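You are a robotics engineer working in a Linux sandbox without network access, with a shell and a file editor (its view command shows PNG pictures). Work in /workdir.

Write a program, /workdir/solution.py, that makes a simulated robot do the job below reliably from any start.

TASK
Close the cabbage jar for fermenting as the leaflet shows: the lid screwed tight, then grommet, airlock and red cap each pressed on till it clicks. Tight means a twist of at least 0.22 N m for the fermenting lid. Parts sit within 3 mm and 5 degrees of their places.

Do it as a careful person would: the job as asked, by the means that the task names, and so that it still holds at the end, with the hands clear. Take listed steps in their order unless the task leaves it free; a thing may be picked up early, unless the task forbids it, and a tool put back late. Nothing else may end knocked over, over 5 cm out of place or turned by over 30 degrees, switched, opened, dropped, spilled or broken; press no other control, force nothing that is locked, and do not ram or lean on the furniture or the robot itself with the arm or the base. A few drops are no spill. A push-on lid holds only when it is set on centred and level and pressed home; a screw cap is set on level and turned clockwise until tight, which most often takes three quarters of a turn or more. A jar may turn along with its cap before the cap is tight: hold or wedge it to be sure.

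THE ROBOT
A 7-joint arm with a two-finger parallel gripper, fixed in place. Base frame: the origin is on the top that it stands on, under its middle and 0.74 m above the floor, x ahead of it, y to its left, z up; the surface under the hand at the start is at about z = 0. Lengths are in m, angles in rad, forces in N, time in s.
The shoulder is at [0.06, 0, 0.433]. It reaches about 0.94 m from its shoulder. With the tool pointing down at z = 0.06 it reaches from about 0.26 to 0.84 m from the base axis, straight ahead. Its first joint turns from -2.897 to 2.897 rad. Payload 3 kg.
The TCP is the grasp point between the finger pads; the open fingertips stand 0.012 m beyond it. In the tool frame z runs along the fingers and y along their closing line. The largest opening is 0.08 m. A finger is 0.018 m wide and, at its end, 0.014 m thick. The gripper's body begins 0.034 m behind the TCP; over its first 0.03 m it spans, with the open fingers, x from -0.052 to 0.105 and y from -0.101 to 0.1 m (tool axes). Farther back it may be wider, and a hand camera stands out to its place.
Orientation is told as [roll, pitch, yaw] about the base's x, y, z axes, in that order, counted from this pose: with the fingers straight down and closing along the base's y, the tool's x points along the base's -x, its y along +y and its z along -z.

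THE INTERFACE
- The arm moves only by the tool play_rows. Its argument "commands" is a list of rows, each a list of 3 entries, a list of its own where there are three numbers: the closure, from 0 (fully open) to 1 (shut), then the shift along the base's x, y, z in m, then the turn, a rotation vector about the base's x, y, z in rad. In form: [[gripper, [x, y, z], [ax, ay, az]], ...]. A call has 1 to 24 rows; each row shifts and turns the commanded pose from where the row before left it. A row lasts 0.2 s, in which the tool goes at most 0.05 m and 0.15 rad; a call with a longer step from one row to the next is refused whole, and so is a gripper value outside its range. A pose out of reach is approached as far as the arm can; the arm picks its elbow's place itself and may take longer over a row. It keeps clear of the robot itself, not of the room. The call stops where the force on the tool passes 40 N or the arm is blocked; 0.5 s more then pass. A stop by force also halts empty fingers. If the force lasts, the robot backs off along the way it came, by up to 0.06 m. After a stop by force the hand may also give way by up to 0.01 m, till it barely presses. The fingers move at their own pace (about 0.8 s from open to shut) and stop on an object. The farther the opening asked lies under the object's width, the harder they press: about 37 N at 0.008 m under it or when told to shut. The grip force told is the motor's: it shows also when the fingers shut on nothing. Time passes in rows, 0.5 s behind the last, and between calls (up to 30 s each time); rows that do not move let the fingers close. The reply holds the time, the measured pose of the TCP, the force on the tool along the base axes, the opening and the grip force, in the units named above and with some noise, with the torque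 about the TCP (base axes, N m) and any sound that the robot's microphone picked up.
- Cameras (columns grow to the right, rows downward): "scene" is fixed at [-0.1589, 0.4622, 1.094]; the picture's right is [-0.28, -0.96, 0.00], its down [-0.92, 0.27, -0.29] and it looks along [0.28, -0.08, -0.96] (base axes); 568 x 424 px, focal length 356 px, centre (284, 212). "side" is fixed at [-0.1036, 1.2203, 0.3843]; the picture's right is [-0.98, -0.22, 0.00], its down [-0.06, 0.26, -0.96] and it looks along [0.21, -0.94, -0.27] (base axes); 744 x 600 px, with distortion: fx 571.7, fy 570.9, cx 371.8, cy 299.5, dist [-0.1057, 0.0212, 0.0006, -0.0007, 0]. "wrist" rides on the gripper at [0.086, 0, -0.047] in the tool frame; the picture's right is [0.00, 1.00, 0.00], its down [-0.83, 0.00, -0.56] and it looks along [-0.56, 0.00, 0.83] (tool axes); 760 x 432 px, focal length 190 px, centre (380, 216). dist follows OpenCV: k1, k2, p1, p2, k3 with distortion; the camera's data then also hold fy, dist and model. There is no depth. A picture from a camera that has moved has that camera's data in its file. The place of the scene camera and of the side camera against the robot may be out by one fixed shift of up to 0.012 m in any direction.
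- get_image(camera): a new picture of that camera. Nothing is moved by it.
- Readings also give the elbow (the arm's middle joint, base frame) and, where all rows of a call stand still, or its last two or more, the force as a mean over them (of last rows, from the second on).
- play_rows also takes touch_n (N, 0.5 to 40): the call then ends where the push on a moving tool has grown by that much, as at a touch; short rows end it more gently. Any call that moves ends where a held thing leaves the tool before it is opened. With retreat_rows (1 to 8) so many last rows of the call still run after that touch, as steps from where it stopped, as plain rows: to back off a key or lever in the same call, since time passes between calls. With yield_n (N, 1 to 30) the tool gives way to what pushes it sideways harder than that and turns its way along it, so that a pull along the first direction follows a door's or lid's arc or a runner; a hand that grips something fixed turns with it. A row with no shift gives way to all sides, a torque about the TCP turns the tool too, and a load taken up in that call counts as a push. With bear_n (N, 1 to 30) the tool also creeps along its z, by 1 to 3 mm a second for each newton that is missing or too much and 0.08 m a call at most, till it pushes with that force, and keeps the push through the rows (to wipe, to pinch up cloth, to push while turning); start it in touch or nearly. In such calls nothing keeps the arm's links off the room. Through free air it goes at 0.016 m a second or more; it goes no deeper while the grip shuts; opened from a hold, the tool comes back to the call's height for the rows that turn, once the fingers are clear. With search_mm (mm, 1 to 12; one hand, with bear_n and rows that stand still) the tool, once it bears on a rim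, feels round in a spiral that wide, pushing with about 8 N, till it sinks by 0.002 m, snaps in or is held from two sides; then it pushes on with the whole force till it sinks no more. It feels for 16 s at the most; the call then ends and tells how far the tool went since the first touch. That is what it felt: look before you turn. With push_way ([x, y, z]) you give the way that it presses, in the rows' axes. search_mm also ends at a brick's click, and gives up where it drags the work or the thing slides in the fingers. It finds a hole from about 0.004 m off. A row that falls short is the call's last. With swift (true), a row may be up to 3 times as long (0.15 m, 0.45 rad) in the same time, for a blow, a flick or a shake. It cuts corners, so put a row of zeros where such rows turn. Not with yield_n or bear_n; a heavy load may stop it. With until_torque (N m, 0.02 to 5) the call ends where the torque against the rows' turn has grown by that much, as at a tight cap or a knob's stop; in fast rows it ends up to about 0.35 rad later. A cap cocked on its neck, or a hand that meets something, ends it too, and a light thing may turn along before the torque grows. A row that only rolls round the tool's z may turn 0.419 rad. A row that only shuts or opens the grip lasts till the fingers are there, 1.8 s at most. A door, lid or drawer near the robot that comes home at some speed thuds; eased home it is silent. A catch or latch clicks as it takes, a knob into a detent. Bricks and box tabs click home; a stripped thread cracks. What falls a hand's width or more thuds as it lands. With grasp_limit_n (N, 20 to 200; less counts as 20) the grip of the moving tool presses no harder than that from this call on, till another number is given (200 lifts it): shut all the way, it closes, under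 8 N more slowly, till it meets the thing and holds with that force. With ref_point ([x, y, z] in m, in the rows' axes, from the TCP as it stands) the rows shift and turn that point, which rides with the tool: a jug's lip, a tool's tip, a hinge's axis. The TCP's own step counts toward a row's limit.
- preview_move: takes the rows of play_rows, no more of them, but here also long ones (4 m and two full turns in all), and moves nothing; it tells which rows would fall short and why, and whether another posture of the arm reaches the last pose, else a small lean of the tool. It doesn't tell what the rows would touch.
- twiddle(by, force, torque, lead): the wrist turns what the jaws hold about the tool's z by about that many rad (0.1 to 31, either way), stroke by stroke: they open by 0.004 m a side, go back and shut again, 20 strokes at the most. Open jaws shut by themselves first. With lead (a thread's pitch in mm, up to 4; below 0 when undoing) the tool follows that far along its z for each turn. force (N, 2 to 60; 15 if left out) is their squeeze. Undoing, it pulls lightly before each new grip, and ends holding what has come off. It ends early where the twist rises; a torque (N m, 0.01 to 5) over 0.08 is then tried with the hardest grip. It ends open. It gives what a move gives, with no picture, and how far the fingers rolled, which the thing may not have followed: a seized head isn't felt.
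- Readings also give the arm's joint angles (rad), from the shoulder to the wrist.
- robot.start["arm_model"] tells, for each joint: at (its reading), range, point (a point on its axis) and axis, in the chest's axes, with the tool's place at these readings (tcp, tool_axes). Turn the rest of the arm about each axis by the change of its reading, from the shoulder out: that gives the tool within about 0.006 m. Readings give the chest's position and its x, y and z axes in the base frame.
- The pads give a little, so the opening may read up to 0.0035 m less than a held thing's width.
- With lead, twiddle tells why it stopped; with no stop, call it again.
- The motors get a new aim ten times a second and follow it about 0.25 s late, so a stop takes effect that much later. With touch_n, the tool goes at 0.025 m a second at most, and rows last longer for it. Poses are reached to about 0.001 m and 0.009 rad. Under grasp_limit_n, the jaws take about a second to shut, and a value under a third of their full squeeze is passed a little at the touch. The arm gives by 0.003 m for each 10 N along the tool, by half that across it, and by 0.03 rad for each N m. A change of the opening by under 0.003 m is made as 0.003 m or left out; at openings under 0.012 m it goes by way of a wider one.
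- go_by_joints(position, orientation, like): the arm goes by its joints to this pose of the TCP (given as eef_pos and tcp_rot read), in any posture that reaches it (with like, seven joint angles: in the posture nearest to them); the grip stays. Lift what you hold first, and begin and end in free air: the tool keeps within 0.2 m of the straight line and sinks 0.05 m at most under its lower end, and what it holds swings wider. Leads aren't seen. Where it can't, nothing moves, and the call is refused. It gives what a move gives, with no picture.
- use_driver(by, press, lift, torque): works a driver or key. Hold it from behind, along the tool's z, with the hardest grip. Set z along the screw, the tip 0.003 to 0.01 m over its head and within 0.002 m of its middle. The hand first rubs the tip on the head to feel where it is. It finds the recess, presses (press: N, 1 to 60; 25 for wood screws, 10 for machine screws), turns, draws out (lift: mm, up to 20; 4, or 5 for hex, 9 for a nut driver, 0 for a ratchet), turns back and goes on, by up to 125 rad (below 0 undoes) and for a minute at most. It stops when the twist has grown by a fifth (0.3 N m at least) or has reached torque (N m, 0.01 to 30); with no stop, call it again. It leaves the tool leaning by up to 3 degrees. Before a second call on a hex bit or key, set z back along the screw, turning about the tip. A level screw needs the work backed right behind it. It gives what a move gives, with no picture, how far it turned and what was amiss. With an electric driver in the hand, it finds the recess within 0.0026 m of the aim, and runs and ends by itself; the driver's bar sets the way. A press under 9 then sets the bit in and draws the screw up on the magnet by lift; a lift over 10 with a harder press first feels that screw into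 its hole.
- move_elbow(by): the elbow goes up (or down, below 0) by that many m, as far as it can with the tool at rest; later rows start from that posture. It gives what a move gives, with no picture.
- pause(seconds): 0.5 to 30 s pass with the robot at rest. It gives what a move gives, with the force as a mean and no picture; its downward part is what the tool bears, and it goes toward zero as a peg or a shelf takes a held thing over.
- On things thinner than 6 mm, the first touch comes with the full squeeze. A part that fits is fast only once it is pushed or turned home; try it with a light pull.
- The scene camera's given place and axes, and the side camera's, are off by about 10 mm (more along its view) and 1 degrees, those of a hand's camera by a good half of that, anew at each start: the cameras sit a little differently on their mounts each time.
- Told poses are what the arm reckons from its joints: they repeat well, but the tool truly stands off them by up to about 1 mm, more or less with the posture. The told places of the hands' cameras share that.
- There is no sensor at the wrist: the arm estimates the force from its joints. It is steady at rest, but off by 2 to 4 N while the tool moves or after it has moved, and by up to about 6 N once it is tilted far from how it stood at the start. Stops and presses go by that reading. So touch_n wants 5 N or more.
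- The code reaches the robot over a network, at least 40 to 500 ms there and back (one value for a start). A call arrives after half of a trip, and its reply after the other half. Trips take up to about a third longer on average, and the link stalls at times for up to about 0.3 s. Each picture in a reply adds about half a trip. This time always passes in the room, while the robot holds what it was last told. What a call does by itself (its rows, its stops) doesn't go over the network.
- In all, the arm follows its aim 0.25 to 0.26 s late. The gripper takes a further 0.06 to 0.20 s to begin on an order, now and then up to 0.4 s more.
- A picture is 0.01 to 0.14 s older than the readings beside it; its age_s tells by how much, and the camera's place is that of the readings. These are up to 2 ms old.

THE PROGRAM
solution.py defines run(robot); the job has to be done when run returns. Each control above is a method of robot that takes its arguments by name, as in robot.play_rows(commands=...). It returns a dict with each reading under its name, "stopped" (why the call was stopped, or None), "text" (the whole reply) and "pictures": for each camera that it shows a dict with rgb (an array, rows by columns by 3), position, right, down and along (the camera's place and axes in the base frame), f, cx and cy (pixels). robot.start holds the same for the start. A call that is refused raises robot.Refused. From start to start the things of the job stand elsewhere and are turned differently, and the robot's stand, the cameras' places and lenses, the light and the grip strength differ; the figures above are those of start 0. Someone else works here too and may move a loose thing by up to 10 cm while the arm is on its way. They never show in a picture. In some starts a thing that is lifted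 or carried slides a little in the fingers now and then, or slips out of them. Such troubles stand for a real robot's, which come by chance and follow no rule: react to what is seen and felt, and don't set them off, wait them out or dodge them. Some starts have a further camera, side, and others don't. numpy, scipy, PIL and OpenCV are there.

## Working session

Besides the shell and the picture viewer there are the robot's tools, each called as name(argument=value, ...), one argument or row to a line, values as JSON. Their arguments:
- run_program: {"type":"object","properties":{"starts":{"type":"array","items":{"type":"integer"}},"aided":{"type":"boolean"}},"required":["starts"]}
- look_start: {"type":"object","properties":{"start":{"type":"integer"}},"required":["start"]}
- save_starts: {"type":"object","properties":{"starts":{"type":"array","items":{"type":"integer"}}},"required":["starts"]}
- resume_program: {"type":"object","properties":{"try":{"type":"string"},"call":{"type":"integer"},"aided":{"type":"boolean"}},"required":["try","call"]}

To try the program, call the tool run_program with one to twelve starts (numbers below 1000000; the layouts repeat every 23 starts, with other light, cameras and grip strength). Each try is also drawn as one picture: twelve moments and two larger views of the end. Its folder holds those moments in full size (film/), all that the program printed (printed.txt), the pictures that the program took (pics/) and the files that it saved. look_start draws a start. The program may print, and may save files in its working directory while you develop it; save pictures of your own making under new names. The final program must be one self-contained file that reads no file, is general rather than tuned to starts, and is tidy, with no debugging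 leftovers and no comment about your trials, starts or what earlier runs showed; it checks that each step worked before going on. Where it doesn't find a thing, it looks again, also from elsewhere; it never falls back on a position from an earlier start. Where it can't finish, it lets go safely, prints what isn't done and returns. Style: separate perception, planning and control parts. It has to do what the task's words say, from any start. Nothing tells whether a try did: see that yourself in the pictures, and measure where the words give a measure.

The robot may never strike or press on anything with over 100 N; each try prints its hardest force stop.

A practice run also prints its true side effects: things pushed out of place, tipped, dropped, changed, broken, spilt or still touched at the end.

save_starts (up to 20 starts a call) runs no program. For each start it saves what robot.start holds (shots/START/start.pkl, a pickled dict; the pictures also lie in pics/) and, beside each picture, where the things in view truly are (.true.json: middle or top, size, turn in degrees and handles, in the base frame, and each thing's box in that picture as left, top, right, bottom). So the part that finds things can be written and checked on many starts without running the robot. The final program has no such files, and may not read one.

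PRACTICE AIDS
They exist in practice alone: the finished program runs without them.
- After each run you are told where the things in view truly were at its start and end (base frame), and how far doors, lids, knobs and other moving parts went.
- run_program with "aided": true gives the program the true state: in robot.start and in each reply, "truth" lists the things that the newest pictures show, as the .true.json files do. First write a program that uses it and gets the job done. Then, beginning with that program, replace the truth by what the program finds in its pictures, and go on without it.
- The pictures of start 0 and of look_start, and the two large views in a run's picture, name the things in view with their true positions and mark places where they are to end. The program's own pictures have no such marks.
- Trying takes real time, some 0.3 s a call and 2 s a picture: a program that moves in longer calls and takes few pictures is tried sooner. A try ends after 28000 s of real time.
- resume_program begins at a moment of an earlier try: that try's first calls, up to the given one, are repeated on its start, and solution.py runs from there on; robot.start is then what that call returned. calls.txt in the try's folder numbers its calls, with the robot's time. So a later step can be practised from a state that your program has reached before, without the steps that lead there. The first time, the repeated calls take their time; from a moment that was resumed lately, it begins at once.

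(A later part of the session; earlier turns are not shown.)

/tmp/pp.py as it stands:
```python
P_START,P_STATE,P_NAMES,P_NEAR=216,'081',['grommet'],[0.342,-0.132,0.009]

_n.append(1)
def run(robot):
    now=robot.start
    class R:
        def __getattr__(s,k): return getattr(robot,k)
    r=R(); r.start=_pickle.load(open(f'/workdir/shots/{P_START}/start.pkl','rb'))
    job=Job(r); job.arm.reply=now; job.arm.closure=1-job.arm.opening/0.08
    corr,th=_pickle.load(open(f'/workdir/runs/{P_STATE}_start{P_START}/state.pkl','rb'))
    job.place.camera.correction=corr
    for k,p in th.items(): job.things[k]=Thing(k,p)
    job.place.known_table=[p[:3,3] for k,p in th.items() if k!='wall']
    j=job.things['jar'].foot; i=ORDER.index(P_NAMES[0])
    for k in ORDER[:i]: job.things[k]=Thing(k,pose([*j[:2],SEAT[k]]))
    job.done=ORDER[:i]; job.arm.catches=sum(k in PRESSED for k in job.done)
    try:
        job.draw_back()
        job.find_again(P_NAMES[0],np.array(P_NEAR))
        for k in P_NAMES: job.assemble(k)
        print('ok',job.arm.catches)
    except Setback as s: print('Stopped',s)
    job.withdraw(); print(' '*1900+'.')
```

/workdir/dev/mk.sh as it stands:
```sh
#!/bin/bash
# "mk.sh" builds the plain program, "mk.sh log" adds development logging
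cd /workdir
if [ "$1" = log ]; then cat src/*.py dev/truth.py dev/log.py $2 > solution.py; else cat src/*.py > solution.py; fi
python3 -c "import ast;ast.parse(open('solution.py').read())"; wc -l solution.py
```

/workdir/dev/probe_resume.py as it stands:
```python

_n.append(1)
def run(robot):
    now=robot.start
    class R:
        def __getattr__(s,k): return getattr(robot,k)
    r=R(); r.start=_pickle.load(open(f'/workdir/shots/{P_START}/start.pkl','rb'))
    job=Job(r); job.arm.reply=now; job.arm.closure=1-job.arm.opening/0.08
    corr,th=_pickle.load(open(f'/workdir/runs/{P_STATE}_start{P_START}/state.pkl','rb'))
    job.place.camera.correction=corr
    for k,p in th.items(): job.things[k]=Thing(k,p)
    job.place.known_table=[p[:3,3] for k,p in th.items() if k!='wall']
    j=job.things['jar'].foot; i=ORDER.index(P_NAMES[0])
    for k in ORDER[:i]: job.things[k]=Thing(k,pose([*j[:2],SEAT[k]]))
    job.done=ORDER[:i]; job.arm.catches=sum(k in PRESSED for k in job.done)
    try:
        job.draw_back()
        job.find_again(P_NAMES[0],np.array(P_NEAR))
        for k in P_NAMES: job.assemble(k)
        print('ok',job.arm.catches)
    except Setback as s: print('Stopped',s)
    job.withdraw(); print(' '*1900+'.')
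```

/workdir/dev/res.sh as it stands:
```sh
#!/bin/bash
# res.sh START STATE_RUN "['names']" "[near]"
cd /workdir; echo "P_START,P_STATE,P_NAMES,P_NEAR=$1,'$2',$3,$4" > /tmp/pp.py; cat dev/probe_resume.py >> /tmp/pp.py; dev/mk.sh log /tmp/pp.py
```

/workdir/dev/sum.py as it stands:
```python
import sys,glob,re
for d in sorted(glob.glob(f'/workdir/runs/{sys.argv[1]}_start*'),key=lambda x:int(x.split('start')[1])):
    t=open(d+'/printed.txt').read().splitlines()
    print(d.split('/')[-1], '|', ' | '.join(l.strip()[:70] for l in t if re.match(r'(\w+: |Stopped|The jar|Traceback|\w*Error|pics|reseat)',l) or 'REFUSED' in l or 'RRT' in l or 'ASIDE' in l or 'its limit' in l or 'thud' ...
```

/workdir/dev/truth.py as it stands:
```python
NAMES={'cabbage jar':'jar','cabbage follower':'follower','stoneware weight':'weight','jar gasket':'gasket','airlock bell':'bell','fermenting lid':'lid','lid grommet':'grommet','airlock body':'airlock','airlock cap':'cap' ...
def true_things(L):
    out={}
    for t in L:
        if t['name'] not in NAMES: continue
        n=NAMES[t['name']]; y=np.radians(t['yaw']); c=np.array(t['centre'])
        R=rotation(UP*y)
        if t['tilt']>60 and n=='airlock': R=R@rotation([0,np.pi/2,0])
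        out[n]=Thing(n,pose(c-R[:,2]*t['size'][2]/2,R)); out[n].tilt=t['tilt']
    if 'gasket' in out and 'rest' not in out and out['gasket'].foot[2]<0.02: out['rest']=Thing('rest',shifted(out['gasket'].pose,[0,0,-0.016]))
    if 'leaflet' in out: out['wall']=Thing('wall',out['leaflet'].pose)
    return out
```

```bash
cd /workdir; python3 dev/sum.py 085; awk '/^screw_lid/{f=1} /^take grommet/{exit} f' runs/085_start215/printed.txt | cut -c1-200; awk '/^set_on_jar cap/{f=1} f' runs/085_start214/printed.txt | cut -c1-200; grep -n "get_image" runs/081_start214/calls.txt | sed -n '11,13p';  dev/res.sh 214 081 "['follower','weight']" "[0,0,0]"; sed -i 's/^        job.find_again(P_NAMES\[0\],np.array(P_NEAR))/        pass/' solution.py
```

```text
085_start214 | grommet: it is not in the hand | HEARD pop t 964.1 [0.4243, 0.1513, 0.2527] [0.5, 0.0, -0.3] | The jar is closed. | pics 78 calls 486
085_start215 | The jar is closed. | pics 68 calls 407
screw_lid t 336.0 [0.3122 0.2114 0.2376]
   stop t 351.4 [0.3122, 0.212, 0.1742] [-0.1, -0.9, 1.7] stopped in row 3: the force on the tool changed by as much as was aske
   stop t 383.7 [0.3124, 0.2114, 0.1702] [-1.5, 0.5, 1.3] stopped in row 5: the force on the tool changed by as much as was aske
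   stop t 431.3 [0.3099, 0.2112, 0.1724] [-1.5, 0.7, 0.2] the twist at the wrist rose to the torque asked for
   stop t 433.5 [0.3102, 0.2108, 0.1682] [-0.9, 0.3, 2.5] stopped in row 7: the force on the tool changed by as much as was aske
   stop t 447.4 [0.3086, 0.2111, 0.1712] [0.5, 0.1, 0.1] the twist at the wrist rose to the torque asked for
   stop t 449.5 [0.3083, 0.2113, 0.168] [-0.1, 0.7, 1.7] stopped in row 6: the force on the tool changed by as much as was aske
press_home lid t 452.6 [0.3081 0.2109 0.2007]
set_on_jar cap t 938.5 [ 0.6662 -0.0859  0.0855]
  pic 75 fit cap 1 conf 0.89 moved [ 1.7 -0.6  0.6] err [ 1.2 -1.   0.6] tilt 0/0 w 0.0405
  pic 75 stack airlock conf [0.74] moved [-0.4 -0.9  0. ] err [0.2 0.7 1. ] tilt 0/0
  pic 76 fit cap 1 conf 0.90 moved [ 0.1 -0.1 -0.2] err [ 1.2 -0.3  0.5] tilt 0/0 w 0.0405
  pic 76 stack airlock conf [0.81] moved [-0. -0.  0.] err [0.2 0.6 1. ] tilt 0/0
   HEARD pop t 964.1 [0.4243, 0.1513, 0.2527] [0.5, 0.0, -0.3]
   stop t 964.1 [0.4243, 0.1513, 0.2527] [0.5, 0.0, -0.3] stopped in row 14: the force on the tool changed by as much as was ask
   HEARD snap t 966.5 [0.4251, 0.1499, 0.2641] [0.2, 0.0, -0.3]
let_go t 973.2 [0.4254 0.151  0.2505]
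inspect cap t 976.5 [0.4249 0.151  0.2786]
  pic 78 fit cap 1 conf 0.83 moved [ 0.5  0.6 -0.2] err [0.8 1.2 0.8] tilt 2/0 w 0.0800
press_home cap t 994.1 [0.4251 0.1496 0.3053]
   HEARD snap t 1006.4 [0.4257, 0.15, 0.2567] [-0.5, -0.6, 2.7]
   stop t 1006.4 [0.4257, 0.15, 0.2567] [-0.5, -0.6, 2.7] stopped in row 8: the force on the tool changed by as much as was aske
The jar is closed.
withdraw t 1008.4 [0.4249 0.1498 0.2868]
pics 78 calls 486
                                                                                                                                                                                                        
38:38 53.0 s get_image
42:42 85.6 s get_image
51:51 98.7 s get_image
2216 solution.py
```

```bash
cd /workdir; ls; wc -l src/*.py; tail -40 solution.py
```

```text
dev
pics
runs
shots
solution.py
src
start0
    97 src/a_geometry.py
   120 src/a_world.py
   120 src/b1_view.py
    92 src/b2_find.py
   147 src/b3_fit.py
   241 src/b4_scene.py
   110 src/c_kin.py
   190 src/c_plan.py
   228 src/c_tasks.py
    44 src/c_views.py
   164 src/d_arm.py
   520 src/e_job.py
  2073 total
def plan_lift(*a):
    p=_pl(*a)
    if len(p)>1: _log('   ASIDE',np.round(p[1][:3,3]-p[0][:3,3],3))
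    return p
_pr=Arm.press
def _press(self,most):
    pl=Arm.play; rows=[]; z=self.tool[2,3]; out=unit(self.tool[:3,3]*(1,1,0)); side=np.cross(UP,out)
    def play(s,steps,**o):
        r=pl(s,steps,**o); F=s.force; rows.append('%.1f(%+.0f,%+.0f,%.0f)'%((z-s.tool[2,3])*1000,F@out,F@side,F[2])); return r
    Arm.play=play
    try: _pr(self,most)
    finally: Arm.play=pl; _log('   press',' '.join(rows),'catches',self.catches)
Arm.press=_press
_run=run
def run(robot):
    try: _run(robot)
    finally: print('pics',_n[0],'calls',_n[1]); print(' '*1900+'.')
P_START,P_STATE,P_NAMES,P_NEAR=214,'081',['follower','weight'],[0,0,0]

_n.append(1)
def run(robot):
    now=robot.start
    class R:
        def __getattr__(s,k): return getattr(robot,k)
    r=R(); r.start=_pickle.load(open(f'/workdir/shots/{P_START}/start.pkl','rb'))
    job=Job(r); job.arm.reply=now; job.arm.closure=1-job.arm.opening/0.08
    corr,th=_pickle.load(open(f'/workdir/runs/{P_STATE}_start{P_START}/state.pkl','rb'))
    job.place.camera.correction=corr
    for k,p in th.items(): job.things[k]=Thing(k,p)
    job.place.known_table=[p[:3,3] for k,p in th.items() if k!='wall']
    j=job.things['jar'].foot; i=ORDER.index(P_NAMES[0])
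    for k in ORDER[:i]: job.things[k]=Thing(k,pose([*j[:2],SEAT[k]]))
    job.done=ORDER[:i]; job.arm.catches=sum(k in PRESSED for k in job.done)
    try:
        job.draw_back()
        pass
        for k in P_NAMES: job.assemble(k)
        print('ok',job.arm.catches)
    except Setback as s: print('Stopped',s)
    job.withdraw(); print(' '*1900+'.')
```

resume_program(
  try="081_start214",
  call=42,
  aided=true,
)

```text
start 214: the program ran to its end; ended at 431 s after 196 calls; force stops 0; side effects: none; picture: runs/086_start214/film.png
truly, at the start (base frame, m): cabbage jar middle [0.425, 0.15, 0.075], turned -111.0 degrees; cabbage follower middle [0.224, 0.053, 0.023], turned 171.0 degrees; stoneware weight middle [0.029, 0.403, 0.014], turned -121.0 degrees; jar gasket middle [0.3, 0.406, 0.018], turned -29.0 degrees; airlock bell middle [0.442, -0.204, 0.018], turned -126.0 degrees; fermenting lid middle [0.575, 0.022, 0.019], turned -35.0 degrees; lid grommet middle [0.356, -0.083, 0.009], turned 0.0 degrees; airlock body middle [0.709, -0.207, 0.018], turned 122.0 degrees; airlock cap middle [0.665, -0.086, 0.006], turned -140.0 degrees; airlock block middle [0.474, -0.106, 0.012], turned -45.0 degrees; sauerkraut leaflet middle [0.818, 0.057, 0.133], turned -44.0 degrees
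truly, at the end (base frame, m): cabbage jar middle [0.378, 0.187, 0.075], turned -108.0 degrees; cabbage follower middle [0.378, 0.187, 0.115], turned 74.0 degrees; stoneware weight middle [0.377, 0.188, 0.111], turned -125.0 degrees; jar gasket middle [0.3, 0.406, 0.018], turned -29.0 degrees; airlock bell middle [0.442, -0.204, 0.018], turned -126.0 degrees; fermenting lid middle [0.575, 0.022, 0.019], turned -35.0 degrees; lid grommet middle [0.356, -0.083, 0.009], turned 0.0 degrees; airlock body middle [0.709, -0.207, 0.018], turned 122.0 degrees; airlock cap middle [0.665, -0.086, 0.006], turned -140.0 degrees; gasket rest middle [0.3, 0.406, 0.008], turned -29.0 degrees
] err [0.9 1.2 0. ] tilt 0/0
  pic 32 fit weight 1 conf 0.70 moved [ 0.1 -0.  -0.5] err [0.9 0.8 1.3] tilt 1/0 w 0.0386
  pic 32 stack jar conf [0.55] moved [-0.1 -0.1  0. ] err [0.7 1.1 0. ] tilt 0/0
   stop t 409.9 [0.378, 0.189, 0.1306] [0.0, -0.4, -0.9] stopped in row 5: the force on the tool changed by as much as was aske
let_go t 409.9 [0.378  0.189  0.1306]
inspect weight t 414.9 [0.3781 0.1892 0.2056]
  pic 34 fit weight 1 conf 0.68 moved [-0.7 -0.4 -0.3] err [0.7 0.7 0.2] tilt 1/0 w 0.0800
press_home weight t 425.6 [0.3788 0.1886 0.2103]
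ok 0
withdraw t 425.6 [0.3788 0.1886 0.2103]
                                                                                                                                                                                                                                                                                                                                                                                                                                                                                                                                                                                                                                                                                                                                                                                                                                                                                                                                                                                                                                                                                                                                                                                                                                                                                                                                                                                                                                                                                                                                                                                                                                                                                                                                                                                                                                                                                                                                                                            .
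```

```bash
cd /workdir; cut -c1-200 runs/086_start214/printed.txt | head -70; dev/mk.sh log; wc -l solution.py
```

```text
take follower t 89.8 [0.2285 0.0546 0.1601]
  pic 1 fit follower 1 conf 0.66 moved [ 0.3 -0.   0. ] err [ 1.2  1.1 -0.5] tilt 0/0 w 0.0272
  pic 2 fit follower 1 conf 0.69 moved [-0.   0.6  0. ] err [ 1.1  0.7 -0.5] tilt 0/0 w 0.0148
set_down t 108.8 [0.2281 0.0538 0.1107]
  pic 3 fit follower 1 conf 0.72 moved [-0.4  0.5 -6. ] err [ 1.3  1.  -0.5] tilt 0/1 w 0.0148
   stop t 127.2 [0.5839, -0.2221, 0.0456] [0.1, -1.0, 0.5] stopped in row 11: the force on the tool changed by as much as was ask
let_go t 127.2 [ 0.5839 -0.2221  0.0456]
find_again follower t 132.2 [ 0.5838 -0.222   0.1161]
  pic 6 fallen follower (array([ 0.58 , -0.22 ,  0.022]), 'err [ 1.8  0.7 -0.5] tilt 0/0')
  pic 9 fallen follower (array([ 0.58 , -0.22 ,  0.022]), 'err [ 1.5  0.7 -0.5] tilt 0/0')
take follower t 170.7 [ 0.5797 -0.2207  0.13  ]
  pic 10 fit follower 1 conf 0.66 moved [ 0.3 -0.3  0. ] err [ 1.8  0.4 -0.5] tilt 0/0 w 0.0357
  pic 11 fit follower 1 conf 0.68 moved [0.9 0.1 0. ] err [ 1.7 -0.5 -0.5] tilt 0/0 w 0.0150
set_on_jar follower t 198.9 [ 0.5795 -0.2203  0.1077]
  pic 12 fit follower 1 conf 0.71 moved [ 0.8 -0.6 -6.2] err [0.7 0.7 0.4] tilt 0/0 w 0.0148
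  pic 12 stack jar conf [0.1] moved [0.3 0.8 0. ] err [ 48.9 -35.2   0. ] tilt 0/0
follower: the jar is not where it was
recover follower t 207.1 [0.4271 0.1497 0.2099]
  pic 14 stack jar conf [0.14] moved [0.1 0.1 0. ] err [ 48.7 -35.8   0. ] tilt 0/0
find_jar_again follower t 225.9 [0.4266 0.1511 0.2099]
  find jar (array([0.379, 0.187, 0.076]), 'err [1.1 0.5 0.8] tilt 0/0')
set_on_jar follower t 225.9 [0.4266 0.1511 0.2099]
  pic 15 fit follower 1 conf 0.57 moved [ 0.9 -0.8 -0.4] err [ 1.1 -0.4  0.1] tilt 1/1 w 0.0148
  pic 15 stack jar conf [0.47] moved [ 0.  -0.3  0. ] err [1.1 0.2 0. ] tilt 0/0
  pic 16 fit follower 1 conf 0.57 moved [ 0.4 -0.1 -0.2] err [ 1.3  0.1 -0.7] tilt 1/1 w 0.0148
  pic 16 stack jar conf [0.45] moved [ 0.  -0.3  0. ] err [ 1.1 -0.1  0. ] tilt 0/0
   stop t 261.8 [0.3791, 0.1878, 0.1368] [-1.3, -1.5, 2.7] stopped in row 9: the force on the tool changed by as much as was aske
let_go t 261.8 [0.3791 0.1878 0.1368]
inspect follower t 267.4 [0.3795 0.1883 0.2162]
  pic 18 fit follower 1 conf 0.59 moved [-0.6  0.9  0.3] err [ 0.5  0.8 -0.2] tilt 1/0 w 0.0800
press_home follower t 286.4 [0.3793 0.187  0.21  ]
take weight t 286.4 [0.3793 0.187  0.21  ]
  pic 19 fit weight 1 conf 0.57 moved [-0.5 -0.   0. ] err [-0.4  1.2  0. ] tilt 0/0 w 0.0599
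  pic 20 fit weight 1 conf 0.45 moved [ 0.1 -0.5  0. ] err [-0.2  0.6  0. ] tilt 0/0 w 0.0390
   stop t 311.4 [0.0282, 0.4038, 0.0925] [0.6, -0.9, -0.7] stopped in row 14: the held thing left the tool; the commanded pose is
weight: it has slipped out of the fingers
recover weight t 311.4 [0.0282 0.4038 0.0925]
  pic 22 stack jar conf [0.54] moved [0.2 1.  0. ] err [1.3 0.9 0. ] tilt 0/0
find_again weight t 327.8 [0.3792 0.1868 0.21  ]
  pic 25 fallen weight (array([0.029, 0.404, 0.014]), 'err [-0.2  1.1  0. ] tilt 0/0')
  pic 28 fallen weight (array([0.029, 0.404, 0.014]), 'err [0.5 1.2 0. ] tilt 0/0')
take weight t 359.8 [0.0283 0.4042 0.1086]
  pic 29 fit weight 1 conf 0.55 moved [-0.1  0.2  0. ] err [0.4 1.4 0. ] tilt 0/0 w 0.0597
  pic 30 fit weight 1 conf 0.44 moved [-0.5 -0.3  0. ] err [ 0.2  1.1 -0.1] tilt 0/0 w 0.0386
set_on_jar weight t 388.6 [0.0295 0.4044 0.0999]
  pic 31 fit weight 1 conf 0.71 moved [ 0.4 -0.1 -2.5] err [0.5 1.3 1.6] tilt 1/0 w 0.0386
  pic 31 stack jar conf [0.54] moved [-0.4  0.3  0. ] err [0.9 1.2 0. ] tilt 0/0
  pic 32 fit weight 1 conf 0.70 moved [ 0.1 -0.  -0.5] err [0.9 0.8 1.3] tilt 1/0 w 0.0386
  pic 32 stack jar conf [0.55] moved [-0.1 -0.1  0. ] err [0.7 1.1 0. ] tilt 0/0
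   stop t 409.9 [0.378, 0.189, 0.1306] [0.0, -0.4, -0.9] stopped in row 5: the force on the tool changed by as much as was aske
let_go t 409.9 [0.378  0.189  0.1306]
inspect weight t 414.9 [0.3781 0.1892 0.2056]
  pic 34 fit weight 1 conf 0.68 moved [-0.7 -0.4 -0.3] err [0.7 0.7 0.2] tilt 1/0 w 0.0800
press_home weight t 425.6 [0.3788 0.1886 0.2103]
ok 0
withdraw t 425.6 [0.3788 0.1886 0.2103]
                                                                                                                                                                                                        
2193 solution.py
2193 solution.py
```

```bash
cd /workdir; cat src/e_job.py
```

```text
# =============================================================================
# The job
# =============================================================================

class Workplace:
    """The arm, its camera and what they have found on the table."""

    def __init__(self, robot):
        self.arm = Arm(robot)
        self.camera = Camera(robot.start["pictures"]["wrist"], self.arm.tool)
        self.things = {}
        self.planner = Planner(Kinematics(robot.start), self.things)
        self.known_table = []
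        self.held = None

    @property
    def load(self):
        """The held part where it is now."""
        return Thing(self.held.name, self.arm.tool @ self.held.pose)

    def hold(self, thing):
        """Books a part as held where it is now."""
        self.held = Thing(thing.name, inverse(self.arm.tool) @ thing.pose)

    def present_hold(self):
        return Hold(inverse(self.held.pose), self.arm.opening)

    def release(self):
        """Books the held part as resting where it is now."""
        if self.held:
            self.things[self.held.name], self.held = self.load, None

    def go(self, moves):
        """Travels to the entry of the best move that the arm agrees to, and returns that move."""
        for variant, index in enumerate((0, 1, 3, 7, 15, 31) if moves else ()):
            move = moves[index % len(moves)]
            if self.held is None:
                self.arm.open_to(move.opening)
            path = self.planner.route(self.arm.joints, move.entry_joints, self.arm.opening, self.held, variant % 3)
            if path and all(self._follow(posture) for posture in path):
                self.arm.settle(move.entry, within=0.001)
                return move
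        raise Setback("the arm finds no way there")

    def _follow(self, posture):
        """Goes straight to a posture in hops of about a radian; one that is refused is made longer or shorter."""
        start, done = self.arm.joints, 0
        hops = np.ceil(np.abs(posture - start).max() - 0.003)
        while done < hops:
            for done in np.minimum(done + np.array([1, 1.35, 0.5, 1.7]), hops):
                joints = start + (posture - start) * done / hops
                if self.arm.swing(joints, self.planner.arm.forward(joints)[0]):
                    break
            else:
                return False
        return True

    def look(self):
        return View(self.camera, self.arm.picture(), self.arm.opening)

    def look_from(self, stations):
        """A view from each station that the arm gets to."""
        views = []
        for moves in stations:
            with suppress(Setback):
                self.go(moves)
                views.append(self.look())
        if not views:
            raise Setback("the arm gets to no place to look from")
        return views

    def look_at(self, point, height, yaws):
        return self.look_from(plan_close_views(self.planner, point, height, yaws, 0.08))

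    def around(self, *names):
        """What may hide the named things from the camera."""
        things = list(self.things.values()) + ([self.load] if self.held else [])
        return [thing for thing in things if thing.name not in names + ("wall",)]

    def survey(self):
        """Finds everything on the table, looking from further places until nothing is missing."""
        views = self.look_from(plan_panorama(self.planner, bearing_of(self.arm.tool[:3, 3]), 0.08))
        self.things.update(sketch_table(views))
        feet = [thing.foot for thing in self.things.values() if thing.name in TUBES]
        bearing = bearing_of(np.mean(feet, axis=0)) if feet else 0.0
        for aside in (0, -0.6, 0.6):
            views += self.look_from(plan_overview(self.planner, bearing + aside, 0.08))
            if calibrate(views):
                found = read_table(views)
                self.things.clear()
                self.things.update(found)
                if found.keys() >= LOOKS.keys():
                    break
        if "jar" not in self.things or self.things["jar"].doubt:
            raise Setback("the jar is not found")
        self.known_table = [thing.foot for thing in self.things.values() if thing.name != "wall"]


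class Job:
    """Puts the parts on the jar one by one, and retries a step that went wrong."""

    ATTEMPTS = 8

    def __init__(self, robot):
        self.place = Workplace(robot)
        self.arm, self.things, self.planner = self.place.arm, self.place.things, self.place.planner
        self.done = []
        self.pick = None    # the move with which the held part was taken
        self.rested = None  # the held part as it rested then
        self.taken = None   # the held part as it sat in the hand at first
        self.patience = 0   # how many more setbacks its hold is worth
        self.rigour = 1.0   # how much of the usual agreement a picture must show
        self.pad_offsets = [0.0]  # where along the closing line hard parts were seen to be centred

    def assemble(self, name):
        """Brings one part to its place and makes it fast."""
        self.rigour = 1.0
        for attempt in range(self.ATTEMPTS):
            try:
                if attempt:
                    self.recover(name)
                if self.is_loose_under(name):
                    self.mend_under(name)
                if not self.is_in_place(name):
                    self.fetch(name)
                    self.set_on_jar(name)
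                    self.inspect(name)
                if name == "lid":
                    self.screw_lid()
                foot = self.things["follower" if name in INSIDE else "jar"].foot
                self.things[name] = Thing(name, pose([*foot[:2], SEAT[name]]))
                self.press_home(name)
                self.done.append(name)
                return
            except Setback as setback:
                print(f"{name}: {setback}")
        raise Setback(f"the {name} did not get to its place")

    def is_in_place(self, name):
        """Whether a part was last seen level and centred on the jar, and low enough."""
        thing = self.things.get(name)
        return bool(thing) and is_down(thing) and distance_aside(thing, place_on_jar(self.things, name, 0)) < 0.006

    def unseen(self, complaint):
        """A setback by sight; dull pictures may be all that is wrong, so the next ones have to show less."""
        self.rigour *= 0.6
        return Setback(complaint)

    # --- taking a part ---

    def fetch(self, name):
        """Gets a part into the hand in a hold that suits the jar, by way of a free spot if need be."""
        fetched = False
        for _ in range(4):
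            if self.place.held:
                return
            if name not in self.things:
                raise Setback("it is not in sight")
            grips, direct = plan_grips(self.planner, self.things[name], fetched)
            if not grips and stands_upright(self.things[name]):
                self.drag_nearer(name)
                continue
            self.patience = 1 if direct else 0
            self.take(name, grips)
            if self.place.held and not direct:
                self.set_down()
                self.find_again(name, self.things[name].middle)
                fetched = True
        if not self.place.held:
            raise Setback("no hold on it suits the jar")

    def drag_nearer(self, name):
        """Draws a part that the fingers cannot get round over the table with their tips."""
        moves, way = plan_drag(self.planner, self.things[name])
        move = self.place.go(moves)
        if self.arm.feel_down(shifted(move.tool, -UP * 0.004)):
            self.arm.play([(0.004 * way, np.zeros(3))] * 15, bear_n=10, push_way=[0, 0, -1])
        self.arm.line(shifted(self.arm.tool, UP * 0.04 + 0.01 * way), step=0.005)
        self.find_again(name, self.things[name].middle + 0.05 * way)

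    def take(self, name, grips):
        """Grips a part and lifts it, unless it is seen from close by to lie the other way round."""
        self.pick = move = self.place.go(grips)
        planned, seen = self.things[name], self.confirm_rest(name)
        if planned.axis @ seen.axis < 0:
            return
        self.reach_for(seen.pose @ inverse(planned.pose) @ move.tool @ pose([0, -np.median(self.pad_offsets), 0]))
        self.arm.grip(move.hold.width, HANDLING[name].squeeze)
        self.place.hold(squared_up(self.things.pop(name), self.arm.tool))
        self.rested, self.taken = self.place.load, self.place.held
        self.check_grip()
        if name in ("follower", "weight", "lid"):
            self.pad_offsets.append(self.place.held.foot[1])
        for goal in plan_lift(self.planner, self.arm.tool, self.arm.opening, self.place.held):
            if self.arm.line(goal, step=0.005):
                raise Setback("it does not come up")

    def reach_for(self, goal):
        """Brings the open fingers to a grip; if they touch just short of it, they stay a little higher."""
        self.planner.bumps.append(goal)
        self.arm.settle(shifted(goal, self.pick.way_out), within=0.001)
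        if not self.arm.line(goal, step=0.004, touch_n=8):
            self.arm.settle(goal)
        elif self.arm.is_at(goal, 0.0045, 0.1):
            self.arm.lift(0.003)
        else:
            raise Setback("the hand met something on its way down")
        self.planner.bumps.pop()

    def confirm_rest(self, name):
        """Measures anew where a part rests, which must be about where it was seen last."""
        view, rivals, others = self.place.look(), rivals_of(self.things[name]), self.place.around(name)
        if is_measurable(view, rivals[0], others):
            thing, confirmed = best_fit([view], rivals, freedom_at_rest(rivals[0]), others, 0.005)
            if confirmed < 0.3 * self.rigour or min(distance_aside(thing, rival) for rival in rivals) > 0.008:
                raise self.unseen("it is not where it was")
            self.things[name] = thing
        return self.things[name]

    def check_grip(self):
        """Feels whether the fingers have shut on the part, and measures how they have shifted it where it rests."""
        view, load, others = self.view_load()
        if is_measurable(view, load, others):
            seen, confirmed = best_fit([view], [load], freedom_at_rest(load) / 3, others, 0.006)
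            if confirmed > 0.3:
                self.rested = seen
                self.place.hold(seen)

    def check_hold(self):
        """Measures how the carried part sits between the fingers; returns the view."""
        view, load, others = self.view_load()
        if is_measurable(view, load, others):
            tool = self.arm.tool
            seen, confirmed = best_fit([view], [load], freedom_in_hand(tool, load), others, 0.006)
            if confirmed < 0.5:
                starts = [load, replace(load, pose=tool @ self.taken.pose)] + rivals_in_hand(tool, load)
                seen, confirmed = best_fit([view], starts, freedom_in_hand(tool, load), others, 0.006)
            if confirmed < 0.25 * self.rigour:
                raise self.unseen("it is not seen between the fingers")
            self.place.hold(seen)
        return view

    def view_load(self):
        """A view of the held part, that part as it should look, and what may hide it."""
        view, load = self.place.look(), self.place.load
        if not self.arm.grips(HANDLING[load.name].width):
            raise Setback("it is not in the hand")
        return view, as_gripped(load, self.arm.tool, self.arm.opening), self.place.around(load.name)

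    def set_down(self):
        """Sets the held part down as it rested before: on a free spot, or else where it came from."""
        hold = self.place.present_hold()
        move = self.place.go(plan_set_down(self.planner, self.rested, hold, self.place.known_table) or [self.pick])
        with suppress(Setback):
            self.check_hold()
        slid = move.tool @ (inverse(hold.tool) - self.place.held.pose)
        self.arm.feel_down(shifted(move.tool, UP * (slid[2, 3] - 0.002)))
        self.let_go(move.rise)

    def let_go(self, rise):
        self.place.release()
        self.arm.open_to(self.arm.opening + NARROW_SPARE)
        self.arm.lift(rise)

    # --- putting it on the jar ---

    def set_on_jar(self, name):
        """Carries the held part over its place, aims it by sight, lowers it and lets go."""
        for _ in range(3):
            move = self.place.go(plan_settings(self.planner, name, {self.place.present_hold(): 0.0}))
            self.sight(name)
            if tilt_of(self.place.load.pose) < 0.07:
                break
        self.arm.settle(self.aim(name, HANDLING[name].let_go + move.rise), within=0.001)
        if self.arm.line(self.aim(name, hover_height(name)), step=0.003, touch_n=7):
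            raise Setback("it met something above the jar")
        self.sight(name)
        if HANDLING[name].fall:
            self.lower_over_rim(name)
        else:
            self.lower_to_rest(name)
        self.let_go(move.rise)

    def lower_to_rest(self, name):
        """Lowers the held part by touch; if it meets a rim, a light push and then a search guide it in."""
        level = HANDLING[name].rest
        self.arm.settle(self.aim(name, hover_height(name)))
        if not self.arm.feel_down(self.aim(name, level - 0.006)):
            raise Setback("it found nothing to rest on")
        for search in ({}, {"search_mm": 4}):
            if self.place.load.foot[2] > level + 0.004:
                self.arm.hold(5, bear_n=7, push_way=[0, 0, -1], **search)
        if self.place.load.foot[2] > level + 0.004:
            raise Setback("it caught on an edge")

    def lower_over_rim(self, name):
        """Lowers the held part to where it is let go; if it meets a rim, it tries again a little to one side."""
        level = HANDLING[name].let_go
        for aside in [np.zeros(3), *circle(0.0015, 0, 6)]:
            self.arm.settle(shifted(self.aim(name, hover_height(name)), aside))
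            touched = self.arm.feel_down(shifted(self.aim(name, level), aside))
            if not touched or self.place.load.foot[2] < level + 0.002:
                return
            self.arm.lift(0.005)
        raise Setback("it caught on an edge")

    def sight(self, name):
        """Measures the held part and the jar under it in one picture."""
        if not self.confirm_stack([self.check_hold()], name, 0.2 * self.rigour):
            raise self.unseen("the jar is not where it was")

    def confirm_stack(self, views, name, least):
        """Measures anew where the jar stands, by the topmost things on it that fit tightly; tells if it is there."""
        stack = stacked_before(name)
        marks = ["airlock"] if "airlock" in stack else [mark for mark in ("lid", "grommet") if mark in stack] or ["jar"]
        fitted, confirmed = fit(views, [self.things[mark] for mark in marks], SLIDING / 4,
                                self.place.around(*marks), 0.003, jointly=True)
        shift = fitted[0].foot - self.things[marks[0]].foot
        if np.fmax.reduce(confirmed) < least or np.linalg.norm(shift) > 0.006:
            return False
        self.shift_stack(name, shift)
        return True

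    def shift_stack(self, name, shift):
        """Books the jar and all that is on it before the named part as shifted over the table."""
        for below in stacked_before(name):
            self.things[below] = Thing(below, shifted(self.things[below].pose, shift * (1, 1, 0)))

    def aim(self, name, height):
        """The tool pose, next to the present one, that has the held part upright over its place."""
        load = self.place.load
        levelled = turn_onto(load.axis, UP) if tilt_of(load.pose) > 0.025 else np.eye(3)
        target = pose(place_on_jar(self.things, name, height).foot, levelled @ load.pose[:3, :3])
        return target @ inverse(self.place.held.pose)

    def inspect(self, name):
        """Checks that a part that was let go has come to rest in its place."""
        self.find_on_jar(self.look_at_jar(name), name)
        if not self.is_in_place(name):
            raise Setback("it does not sit right")

    def look_at_jar(self, name):
        height = max(HANDLING[name].rest + length_of(name), 0.15) + 0.06
        return self.place.look_at(self.things["jar"].foot, height, (-60, 60))

    def find_on_jar(self, views, name):
        """Finds a part about its place on the jar; a lid that is down hides the jar, and so tells where that is."""
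        self.things.pop(name, None)
        thing = find_near(views, place_on_jar(self.things, name, HANDLING[name].rest), self.place.around(name))
        if thing:
            self.things[name] = right_way_round(views, thing) if name in HOLLOW and not is_down(thing) else thing
            if name == "lid" and is_down(thing):
                self.shift_stack(name, thing.foot - self.things["jar"].foot)

    # --- making it fast ---

    def screw_lid(self):
        """Turns the lid until the twist rises, tries it once more, and feels whether it has gone all the way down."""
        handling = HANDLING["lid"]
        move = self.place.go(plan_over(self.planner, self.things["lid"], handling.tips, handling.width + SPARE))
        rises = 0
        for turns in range(6):
            if not self.arm.feel_down(shifted(self.arm.tool, UP * (move.tool[2, 3] - 0.014 - self.arm.tool[2, 3]))):
                raise Setback("the fingers do not find it")
            foot = self.arm.tool[2, 3] - FINGERTIP - TUBES["lid"][0][3]
            self.arm.lift(0.003)
            if rises == 2 or turns == 5:
                break
            rises += self.arm.twist(np.pi if rises else 2 * np.pi)
        if not rises:
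            raise Setback("it does not get tight")
        if foot > SEAT["lid"] + 0.004:
            self.arm.twist(-2 * np.pi)
            raise Setback("it has stopped too high")
        self.arm.lift(0.03)

    def press_home(self, name):
        """Presses on the topmost push fit until each one so far has clicked in and none has come out again."""
        fits = [part for part in stacked_before(name) + [name] if part in PRESSED]
        for attempt in range(4):
            if self.arm.catches >= len(fits):
                return
            if self.is_loose_under(name):
                raise Setback("a catch under it has come out")
            top = self.things[fits[-1]]
            if attempt:
                self.reseat(top)
            move = self.place.go(plan_over(self.planner, top, length_of(top.name), PRESSED[top.name]))
            self.arm.settle(shifted(move.tool, UP * 0.012))
            touched = self.arm.feel_down(shifted(move.tool, -UP * 0.004))
            if self.arm.tool[2, 3] > move.tool[2, 3] + 0.006:
                raise Setback("it stands too high")
            if touched and self.arm.catches < len(fits) and not self.is_loose_under(name):
                self.arm.press(30)
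            self.arm.lift(0.03)
        if self.arm.catches < len(fits):
            raise Setback("it did not click")

    def reseat(self, thing):
        """Lifts a part a little and sets it back, so that a catch that has come out can take again."""
        handling = HANDLING[thing.name]
        move = self.place.go(plan_over(self.planner, thing, handling.tips + 0.002, handling.width + NARROW_SPARE))
        if self.arm.line(move.tool, step=0.003, touch_n=7):
            raise Setback("the hand met something on its way down")
        self.arm.grip(handling.width, handling.squeeze)
        self.arm.line(shifted(self.arm.tool, UP * 0.005), step=0.001)
        self.arm.feel_down(shifted(move.tool, UP * 0.001))
        self.let_go(move.rise)

    def is_loose_under(self, name):
        """Whether the last part is due while a catch under it is out; once that part is on, no other one takes."""
        return name == ORDER[-1] and self.arm.catches < len(PRESSED) - 1

    def mend_under(self, name):
        """Clears a part away from the jar, and presses home what has come loose there."""
        part = self.things.get(name)
        if part and distance_aside(part, self.things["jar"]) < radius_of("jar"):
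            self.take(name, plan_grips(self.planner, part, fetched=True)[0])
        if self.place.held:
            self.set_down()
            self.find_again(name, self.things[name].middle)
        self.press_home(stacked_before(name)[-1])

    # --- after a setback ---

    def recover(self, name):
        """Draws the hand back and finds the jar and the part anew; a part that troubles twice is taken anew."""
        self.draw_back()
        self.patience -= 1
        if self.place.held and self.patience < 0:
            self.set_down()
        near = self.things[name].middle if name in self.things else self.arm.tool[:3, 3]
        at_jar = np.linalg.norm((near - self.things["jar"].foot)[:2]) < 0.09
        views = self.look_at_jar(name)
        if not self.confirm_stack(views, name, 0.3) and not self.find_jar_again(name, views):
            self.rigour = 1.0
        if not self.place.held:
            self.things.pop(name, None)
            if at_jar:
                self.find_on_jar(views, name)
            if name not in self.things:
                self.find_again(name, near)

    def draw_back(self):
        """Frees an empty hand, or keeps hold of a part, and rises."""
        if self.place.held and not self.arm.grips(HANDLING[self.place.held.name].width):
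            self.place.release()
        if not self.place.held:
            self.arm.open_to(self.arm.opening + NARROW_SPARE)
        self.arm.lift(np.clip(0.36 - self.arm.tool[2, 3], 0, 0.05))

    def find_jar_again(self, name, views):
        """Looks for a moved jar by the plainest thing on it, if need be from higher up; tells if it is found."""
        stack = stacked_before(name) + [name] * (self.place.held is None)
        foot, others = self.things["jar"].foot, self.place.around(*stack)
        for yaws in ((), (-100, -30, 30, 100)):
            views = self.place.look_at(foot, 0.36, yaws) if yaws else views
            for mark in [mark for mark in ("lid", "gasket", "weight", "jar") if mark in stack]:
                stance = [pose(UP * SEAT.get(mark, 0))], SLIDING_AND_SINKING
                found = find(views, mark, Grid(foot, 0.2, 0.003), others, [stance])
                if found:
                    self.shift_stack(name, found.foot - foot)
                    return True
        return False

    def find_again(self, name, near):
        """Looks for a part from above and then from close by, first around a point and then wherever it may be."""
        self.things.pop(name, None)
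        for spot in self.likely_spots(name, near):
            with suppress(Setback):
                views = self.place.look_at(spot, max(spot[2] + 0.1, 0.22), (-80, 0, 80))
                rough = find_fallen(views, name, Grid(spot, 0.17, 0.002), self.things.values())
                if rough:
                    self.things[name] = rough
                    self.look_closer(rough)
            if name in self.things:
                return

    def look_closer(self, rough):
        """Measures a part from close by, and finds out which way round a cap or bell is."""
        name = rough.name
        stations = plan_close_views(self.planner, rough.middle, rough.middle[2] + radius_of(name) + 0.05,
                                    (-80, 0, 80), 0.08)
        if name in HOLLOW and abs(rough.axis[2]) < 0.7:
            stations.append(plan_end_view(self.planner, rough, 0.08))
        views = self.place.look_from(stations)
        grid = Grid(rough.middle, length_of(name) + radius_of(name) + 0.02, 0.001)
        thing = find_fallen(views, name, grid, self.things.values()) or rough
        self.things[name] = right_way_round(views, thing) if name in HOLLOW else thing

    def likely_spots(self, name, near):
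        yield near
        views = self.place.look_from(plan_panorama(self.planner, bearing_of(near), 0.08))
        for thing, _ in locate(views, name, stances_of(name)[-1 if name == "gasket" else 0][0], WHOLE_TABLE,
                               self.place.around(), 3):
            yield thing.middle

    def withdraw(self):
        """Leaves the hand empty and clear of everything."""
        with suppress(Setback):
            self.draw_back()
            if self.place.held:
                self.set_down()
        with suppress(Setback):
            if self.place.held:
                self.arm.feel_down(shifted(self.arm.tool, -UP * self.arm.tool[2, 3]))
                self.let_go(PICK_RISE)
            self.place.go(plan_view(self.planner, bearing_of(self.arm.tool[:3, 3]), 0.4, 0.38, 0, 0, 0.08))


def run(robot):
    job = Job(robot)
    try:
        job.place.survey()
        for name in ORDER:
            job.assemble(name)
        print("The jar is closed.")
    except Setback as setback:
        print(f"Stopped: {setback}. Not done: {', '.join(name for name in ORDER if name not in job.done)}.")
    job.withdraw()
```

run_program(
  starts=[224,225,226,227,228,229,230,231,232,233,234,235],
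  aided=true,
)

```text
start 224: the program ran to its end; ended at 1006 s after 615 calls; force stops 0; side effects: none; picture: runs/087_start224/film.png
truly, at the start (base frame, m): cabbage jar middle [0.429, -0.361, 0.075], turned 61.0 degrees; cabbage follower middle [0.119, -0.214, 0.023], turned 66.0 degrees; stoneware weight middle [0.276, 0.079, 0.014], turned -121.0 degrees; jar gasket middle [0.449, -0.117, 0.018], turned -65.0 degrees; airlock bell middle [0.371, -0.75, 0.018], turned -100.0 degrees; fermenting lid middle [0.365, -0.599, 0.019], turned -85.0 degrees; lid grommet middle [0.217, -0.352, 0.009], turned -7.0 degrees; airlock body middle [0.18, -0.44, 0.018], turned 43.0 degrees; airlock cap middle [0.136, -0.652, 0.006], turned 8.0 degrees; gasket rest middle [0.449, -0.117, 0.008], turned -65.0 degrees
truly, at the end (base frame, m): cabbage jar middle [0.429, -0.361, 0.075], turned 59.0 degrees; cabbage follower middle [0.428, -0.362, 0.115], turned 76.0 degrees; stoneware weight middle [0.429, -0.362, 0.111], turned 56.0 degrees; jar gasket middle [0.43, -0.361, 0.132], turned 114.0 degrees; airlock bell middle [0.427, -0.359, 0.208], turned 109.0 degrees; fermenting lid middle [0.429, -0.361, 0.153], turned 123.0 degrees; lid grommet middle [0.429, -0.361, 0.171], turned -126.0 degrees; airlock body middle [0.429, -0.361, 0.201], turned 49.0 degrees; airlock cap middle [0.429, -0.362, 0.239], turned -172.0 degrees; gasket rest middle [0.449, -0.117, 0.008], turned -65.0 degrees
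t 0/0 w 0.0411
  pic 84 stack airlock conf [0.72] moved [0.1 0.1 0. ] err [-0.4 -0.4  1. ] tilt 0/0
let_go t 964.5 [ 0.4291 -0.3617  0.2498]
inspect cap t 967.4 [ 0.4289 -0.3617  0.2778]
  pic 86 fit cap 1 conf 0.88 moved [ 0.  -0.1 -0.2] err [-0.3 -0.5 -0.2] tilt 3/0 w 0.0800
press_home cap t 978.9 [ 0.4292 -0.3618  0.3051]
   HEARD snap t 994.3 [0.4293, -0.362, 0.257] [-1.0, 1.1, 0.4]
   stop t 994.3 [0.4293, -0.362, 0.257] [-1.0, 1.1, 0.4] stopped in row 9: the force on the tool changed by as much as was aske
The jar is closed.
withdraw t 996.3 [ 0.4291 -0.3614  0.287 ]
pics 86 calls 529
                                                                                                                                                                                                                                                                                                                                                                                                                                                                                                                                                                                                                                                                                                                                                                                                                                                                                                                                                                                                                                                                                                                                                                                                                                                                                                                                                                                                                                                                                                                                                                                                                                                                                                                                                                                                                                                                          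                                                                                                  .

start 225: the program ran to its end; ended at 941 s after 494 calls; force stops 0; side effects: none; picture: runs/087_start225/film.png
truly, at the start (base frame, m): cabbage jar middle [0.353, -0.09, 0.075], turned 144.0 degrees; cabbage follower middle [0.565, 0.129, 0.023], turned -103.0 degrees; stoneware weight middle [0.473, 0.311, 0.014], turned -81.0 degrees; jar gasket middle [0.691, -0.084, 0.018], turned -166.0 degrees; airlock bell middle [0.028, -0.218, 0.018], turned -110.0 degrees; fermenting lid middle [0.281, -0.303, 0.019], turned 110.0 degrees; lid grommet middle [0.459, -0.227, 0.009], turned 1.0 degrees; airlock body middle [0.326, 0.128, 0.018], turned 148.0 degrees; airlock cap middle [0.067, -0.322, 0.006], turned -3.0 degrees; sauerkraut leaflet middle [0.399, -0.51, 0.133], turned -130.0 degrees
truly, at the end (base frame, m): cabbage jar middle [0.352, -0.089, 0.075], turned 142.0 degrees; cabbage follower middle [0.351, -0.088, 0.115], turned -135.0 degrees; stoneware weight middle [0.35, -0.088, 0.111], turned -149.0 degrees; jar gasket middle [0.352, -0.089, 0.132], turned 81.0 degrees; airlock bell middle [0.354, -0.089, 0.208], turned -30.0 degrees; fermenting lid middle [0.352, -0.089, 0.153], turned -39.0 degrees; lid grommet middle [0.352, -0.089, 0.171], turned -5.0 degrees; airlock body middle [0.352, -0.089, 0.201], turned -32.0 degrees; airlock cap middle [0.352, -0.089, 0.239], turned 36.0 degrees; airlock block middle [0.177, -0.191, 0.012], turned -135.0 degrees
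/0 w 0.0411
  pic 67 stack airlock conf [0.73] moved [-0.1 -0.   0. ] err [ 1.7 -1.   1. ] tilt 0/0
let_go t 900.0 [ 0.3551 -0.0904  0.2524]
inspect cap t 903.3 [ 0.355  -0.0901  0.2797]
  pic 69 fit cap 1 conf 0.87 moved [-0.5  0.2 -0.3] err [ 1.2 -0.8 -0.3] tilt 1/0 w 0.0801
press_home cap t 914.3 [ 0.3539 -0.09    0.3048]
   HEARD snap t 928.5 [0.3542, -0.09, 0.257] [-2.0, -0.3, 0.9]
   stop t 928.5 [0.3542, -0.09, 0.257] [-2.0, -0.3, 0.9] stopped in row 8: the force on the tool changed by as much as was aske
The jar is closed.
withdraw t 930.7 [ 0.3537 -0.0898  0.287 ]
pics 69 calls 425
                                                                                                                                                                                                                                                                                                                                                                                                                                                                                                                                                                                                                                                                                                                                                                                                                                                                                                                                                                                                                                                                                                                                                                                                                                                                                                                                                                                                                                                                                                                                                                                                                                                                                                                                                                                                                                                                          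                                                                                                  .

start 226: the program ran to its end; ended at 907 s after 488 calls; force stops 0; side effects: none; picture: runs/087_start226/film.png
truly, at the start (base frame, m): cabbage jar middle [0.315, 0.313, 0.075], turned -93.0 degrees; cabbage follower middle [0.116, 0.279, 0.023], turned 26.0 degrees; stoneware weight middle [0.186, 0.509, 0.014], turned 169.0 degrees; jar gasket middle [0.359, 0.58, 0.018], turned -70.0 degrees; airlock bell middle [0.479, -0.129, 0.018], turned -89.0 degrees; fermenting lid middle [0.504, 0.355, 0.019], turned 87.0 degrees; lid grommet middle [0.484, -0.029, 0.009], turned -43.0 degrees; airlock body middle [0.327, 0.143, 0.018], turned 9.0 degrees; airlock cap middle [0.46, -0.062, 0.006], turned 99.0 degrees; gasket rest middle [0.359, 0.58, 0.008], turned -70.0 degrees
truly, at the end (base frame, m): cabbage jar middle [0.315, 0.313, 0.075], turned -95.0 degrees; cabbage follower middle [0.315, 0.313, 0.115], turned -17.0 degrees; stoneware weight middle [0.316, 0.313, 0.111], turned -133.0 degrees; jar gasket middle [0.315, 0.312, 0.132], turned -11.0 degrees; airlock bell middle [0.315, 0.314, 0.208], turned 51.0 degrees; fermenting lid middle [0.315, 0.313, 0.153], turned 23.0 degrees; lid grommet middle [0.315, 0.313, 0.171], turned -108.0 degrees; airlock body middle [0.315, 0.313, 0.201], turned 151.0 degrees; airlock cap middle [0.315, 0.313, 0.237], turned 59.0 degrees; airlock block middle [0.232, 0.088, 0.012], turned -110.0 degrees
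124 0.2516]
inspect cap t 858.1 [0.3159 0.3123 0.2786]
  pic 68 fit cap 1 conf 0.83 moved [ 0.4 -0.7 -0.7] err [ 1.  -0.8 -0.7] tilt 3/0 w 0.0796
press_home cap t 873.2 [0.3156 0.3131 0.3045]
   stop t 884.8 [0.3157, 0.3138, 0.2568] [-2.5, 3.6, 0.9] stopped in row 9: the force on the tool changed by as much as was aske
   HEARD snap t 894.8 [0.3156, 0.3131, 0.2553] [-1.0, 2.5, 8.5]
   press 0.0(+1,+4,1) 0.1(+0,+4,2) 0.2(+1,+3,5) 0.2(+1,+4,4) 0.3(-1,+3,7) 0.4(-0,+4,8) 1.5(+1,+3,9) 1.4(+2,+4,4) 0.4(+0,+2,0) catches 3
The jar is closed.
withdraw t 899.6 [0.3151 0.3132 0.2867]
pics 68 calls 420
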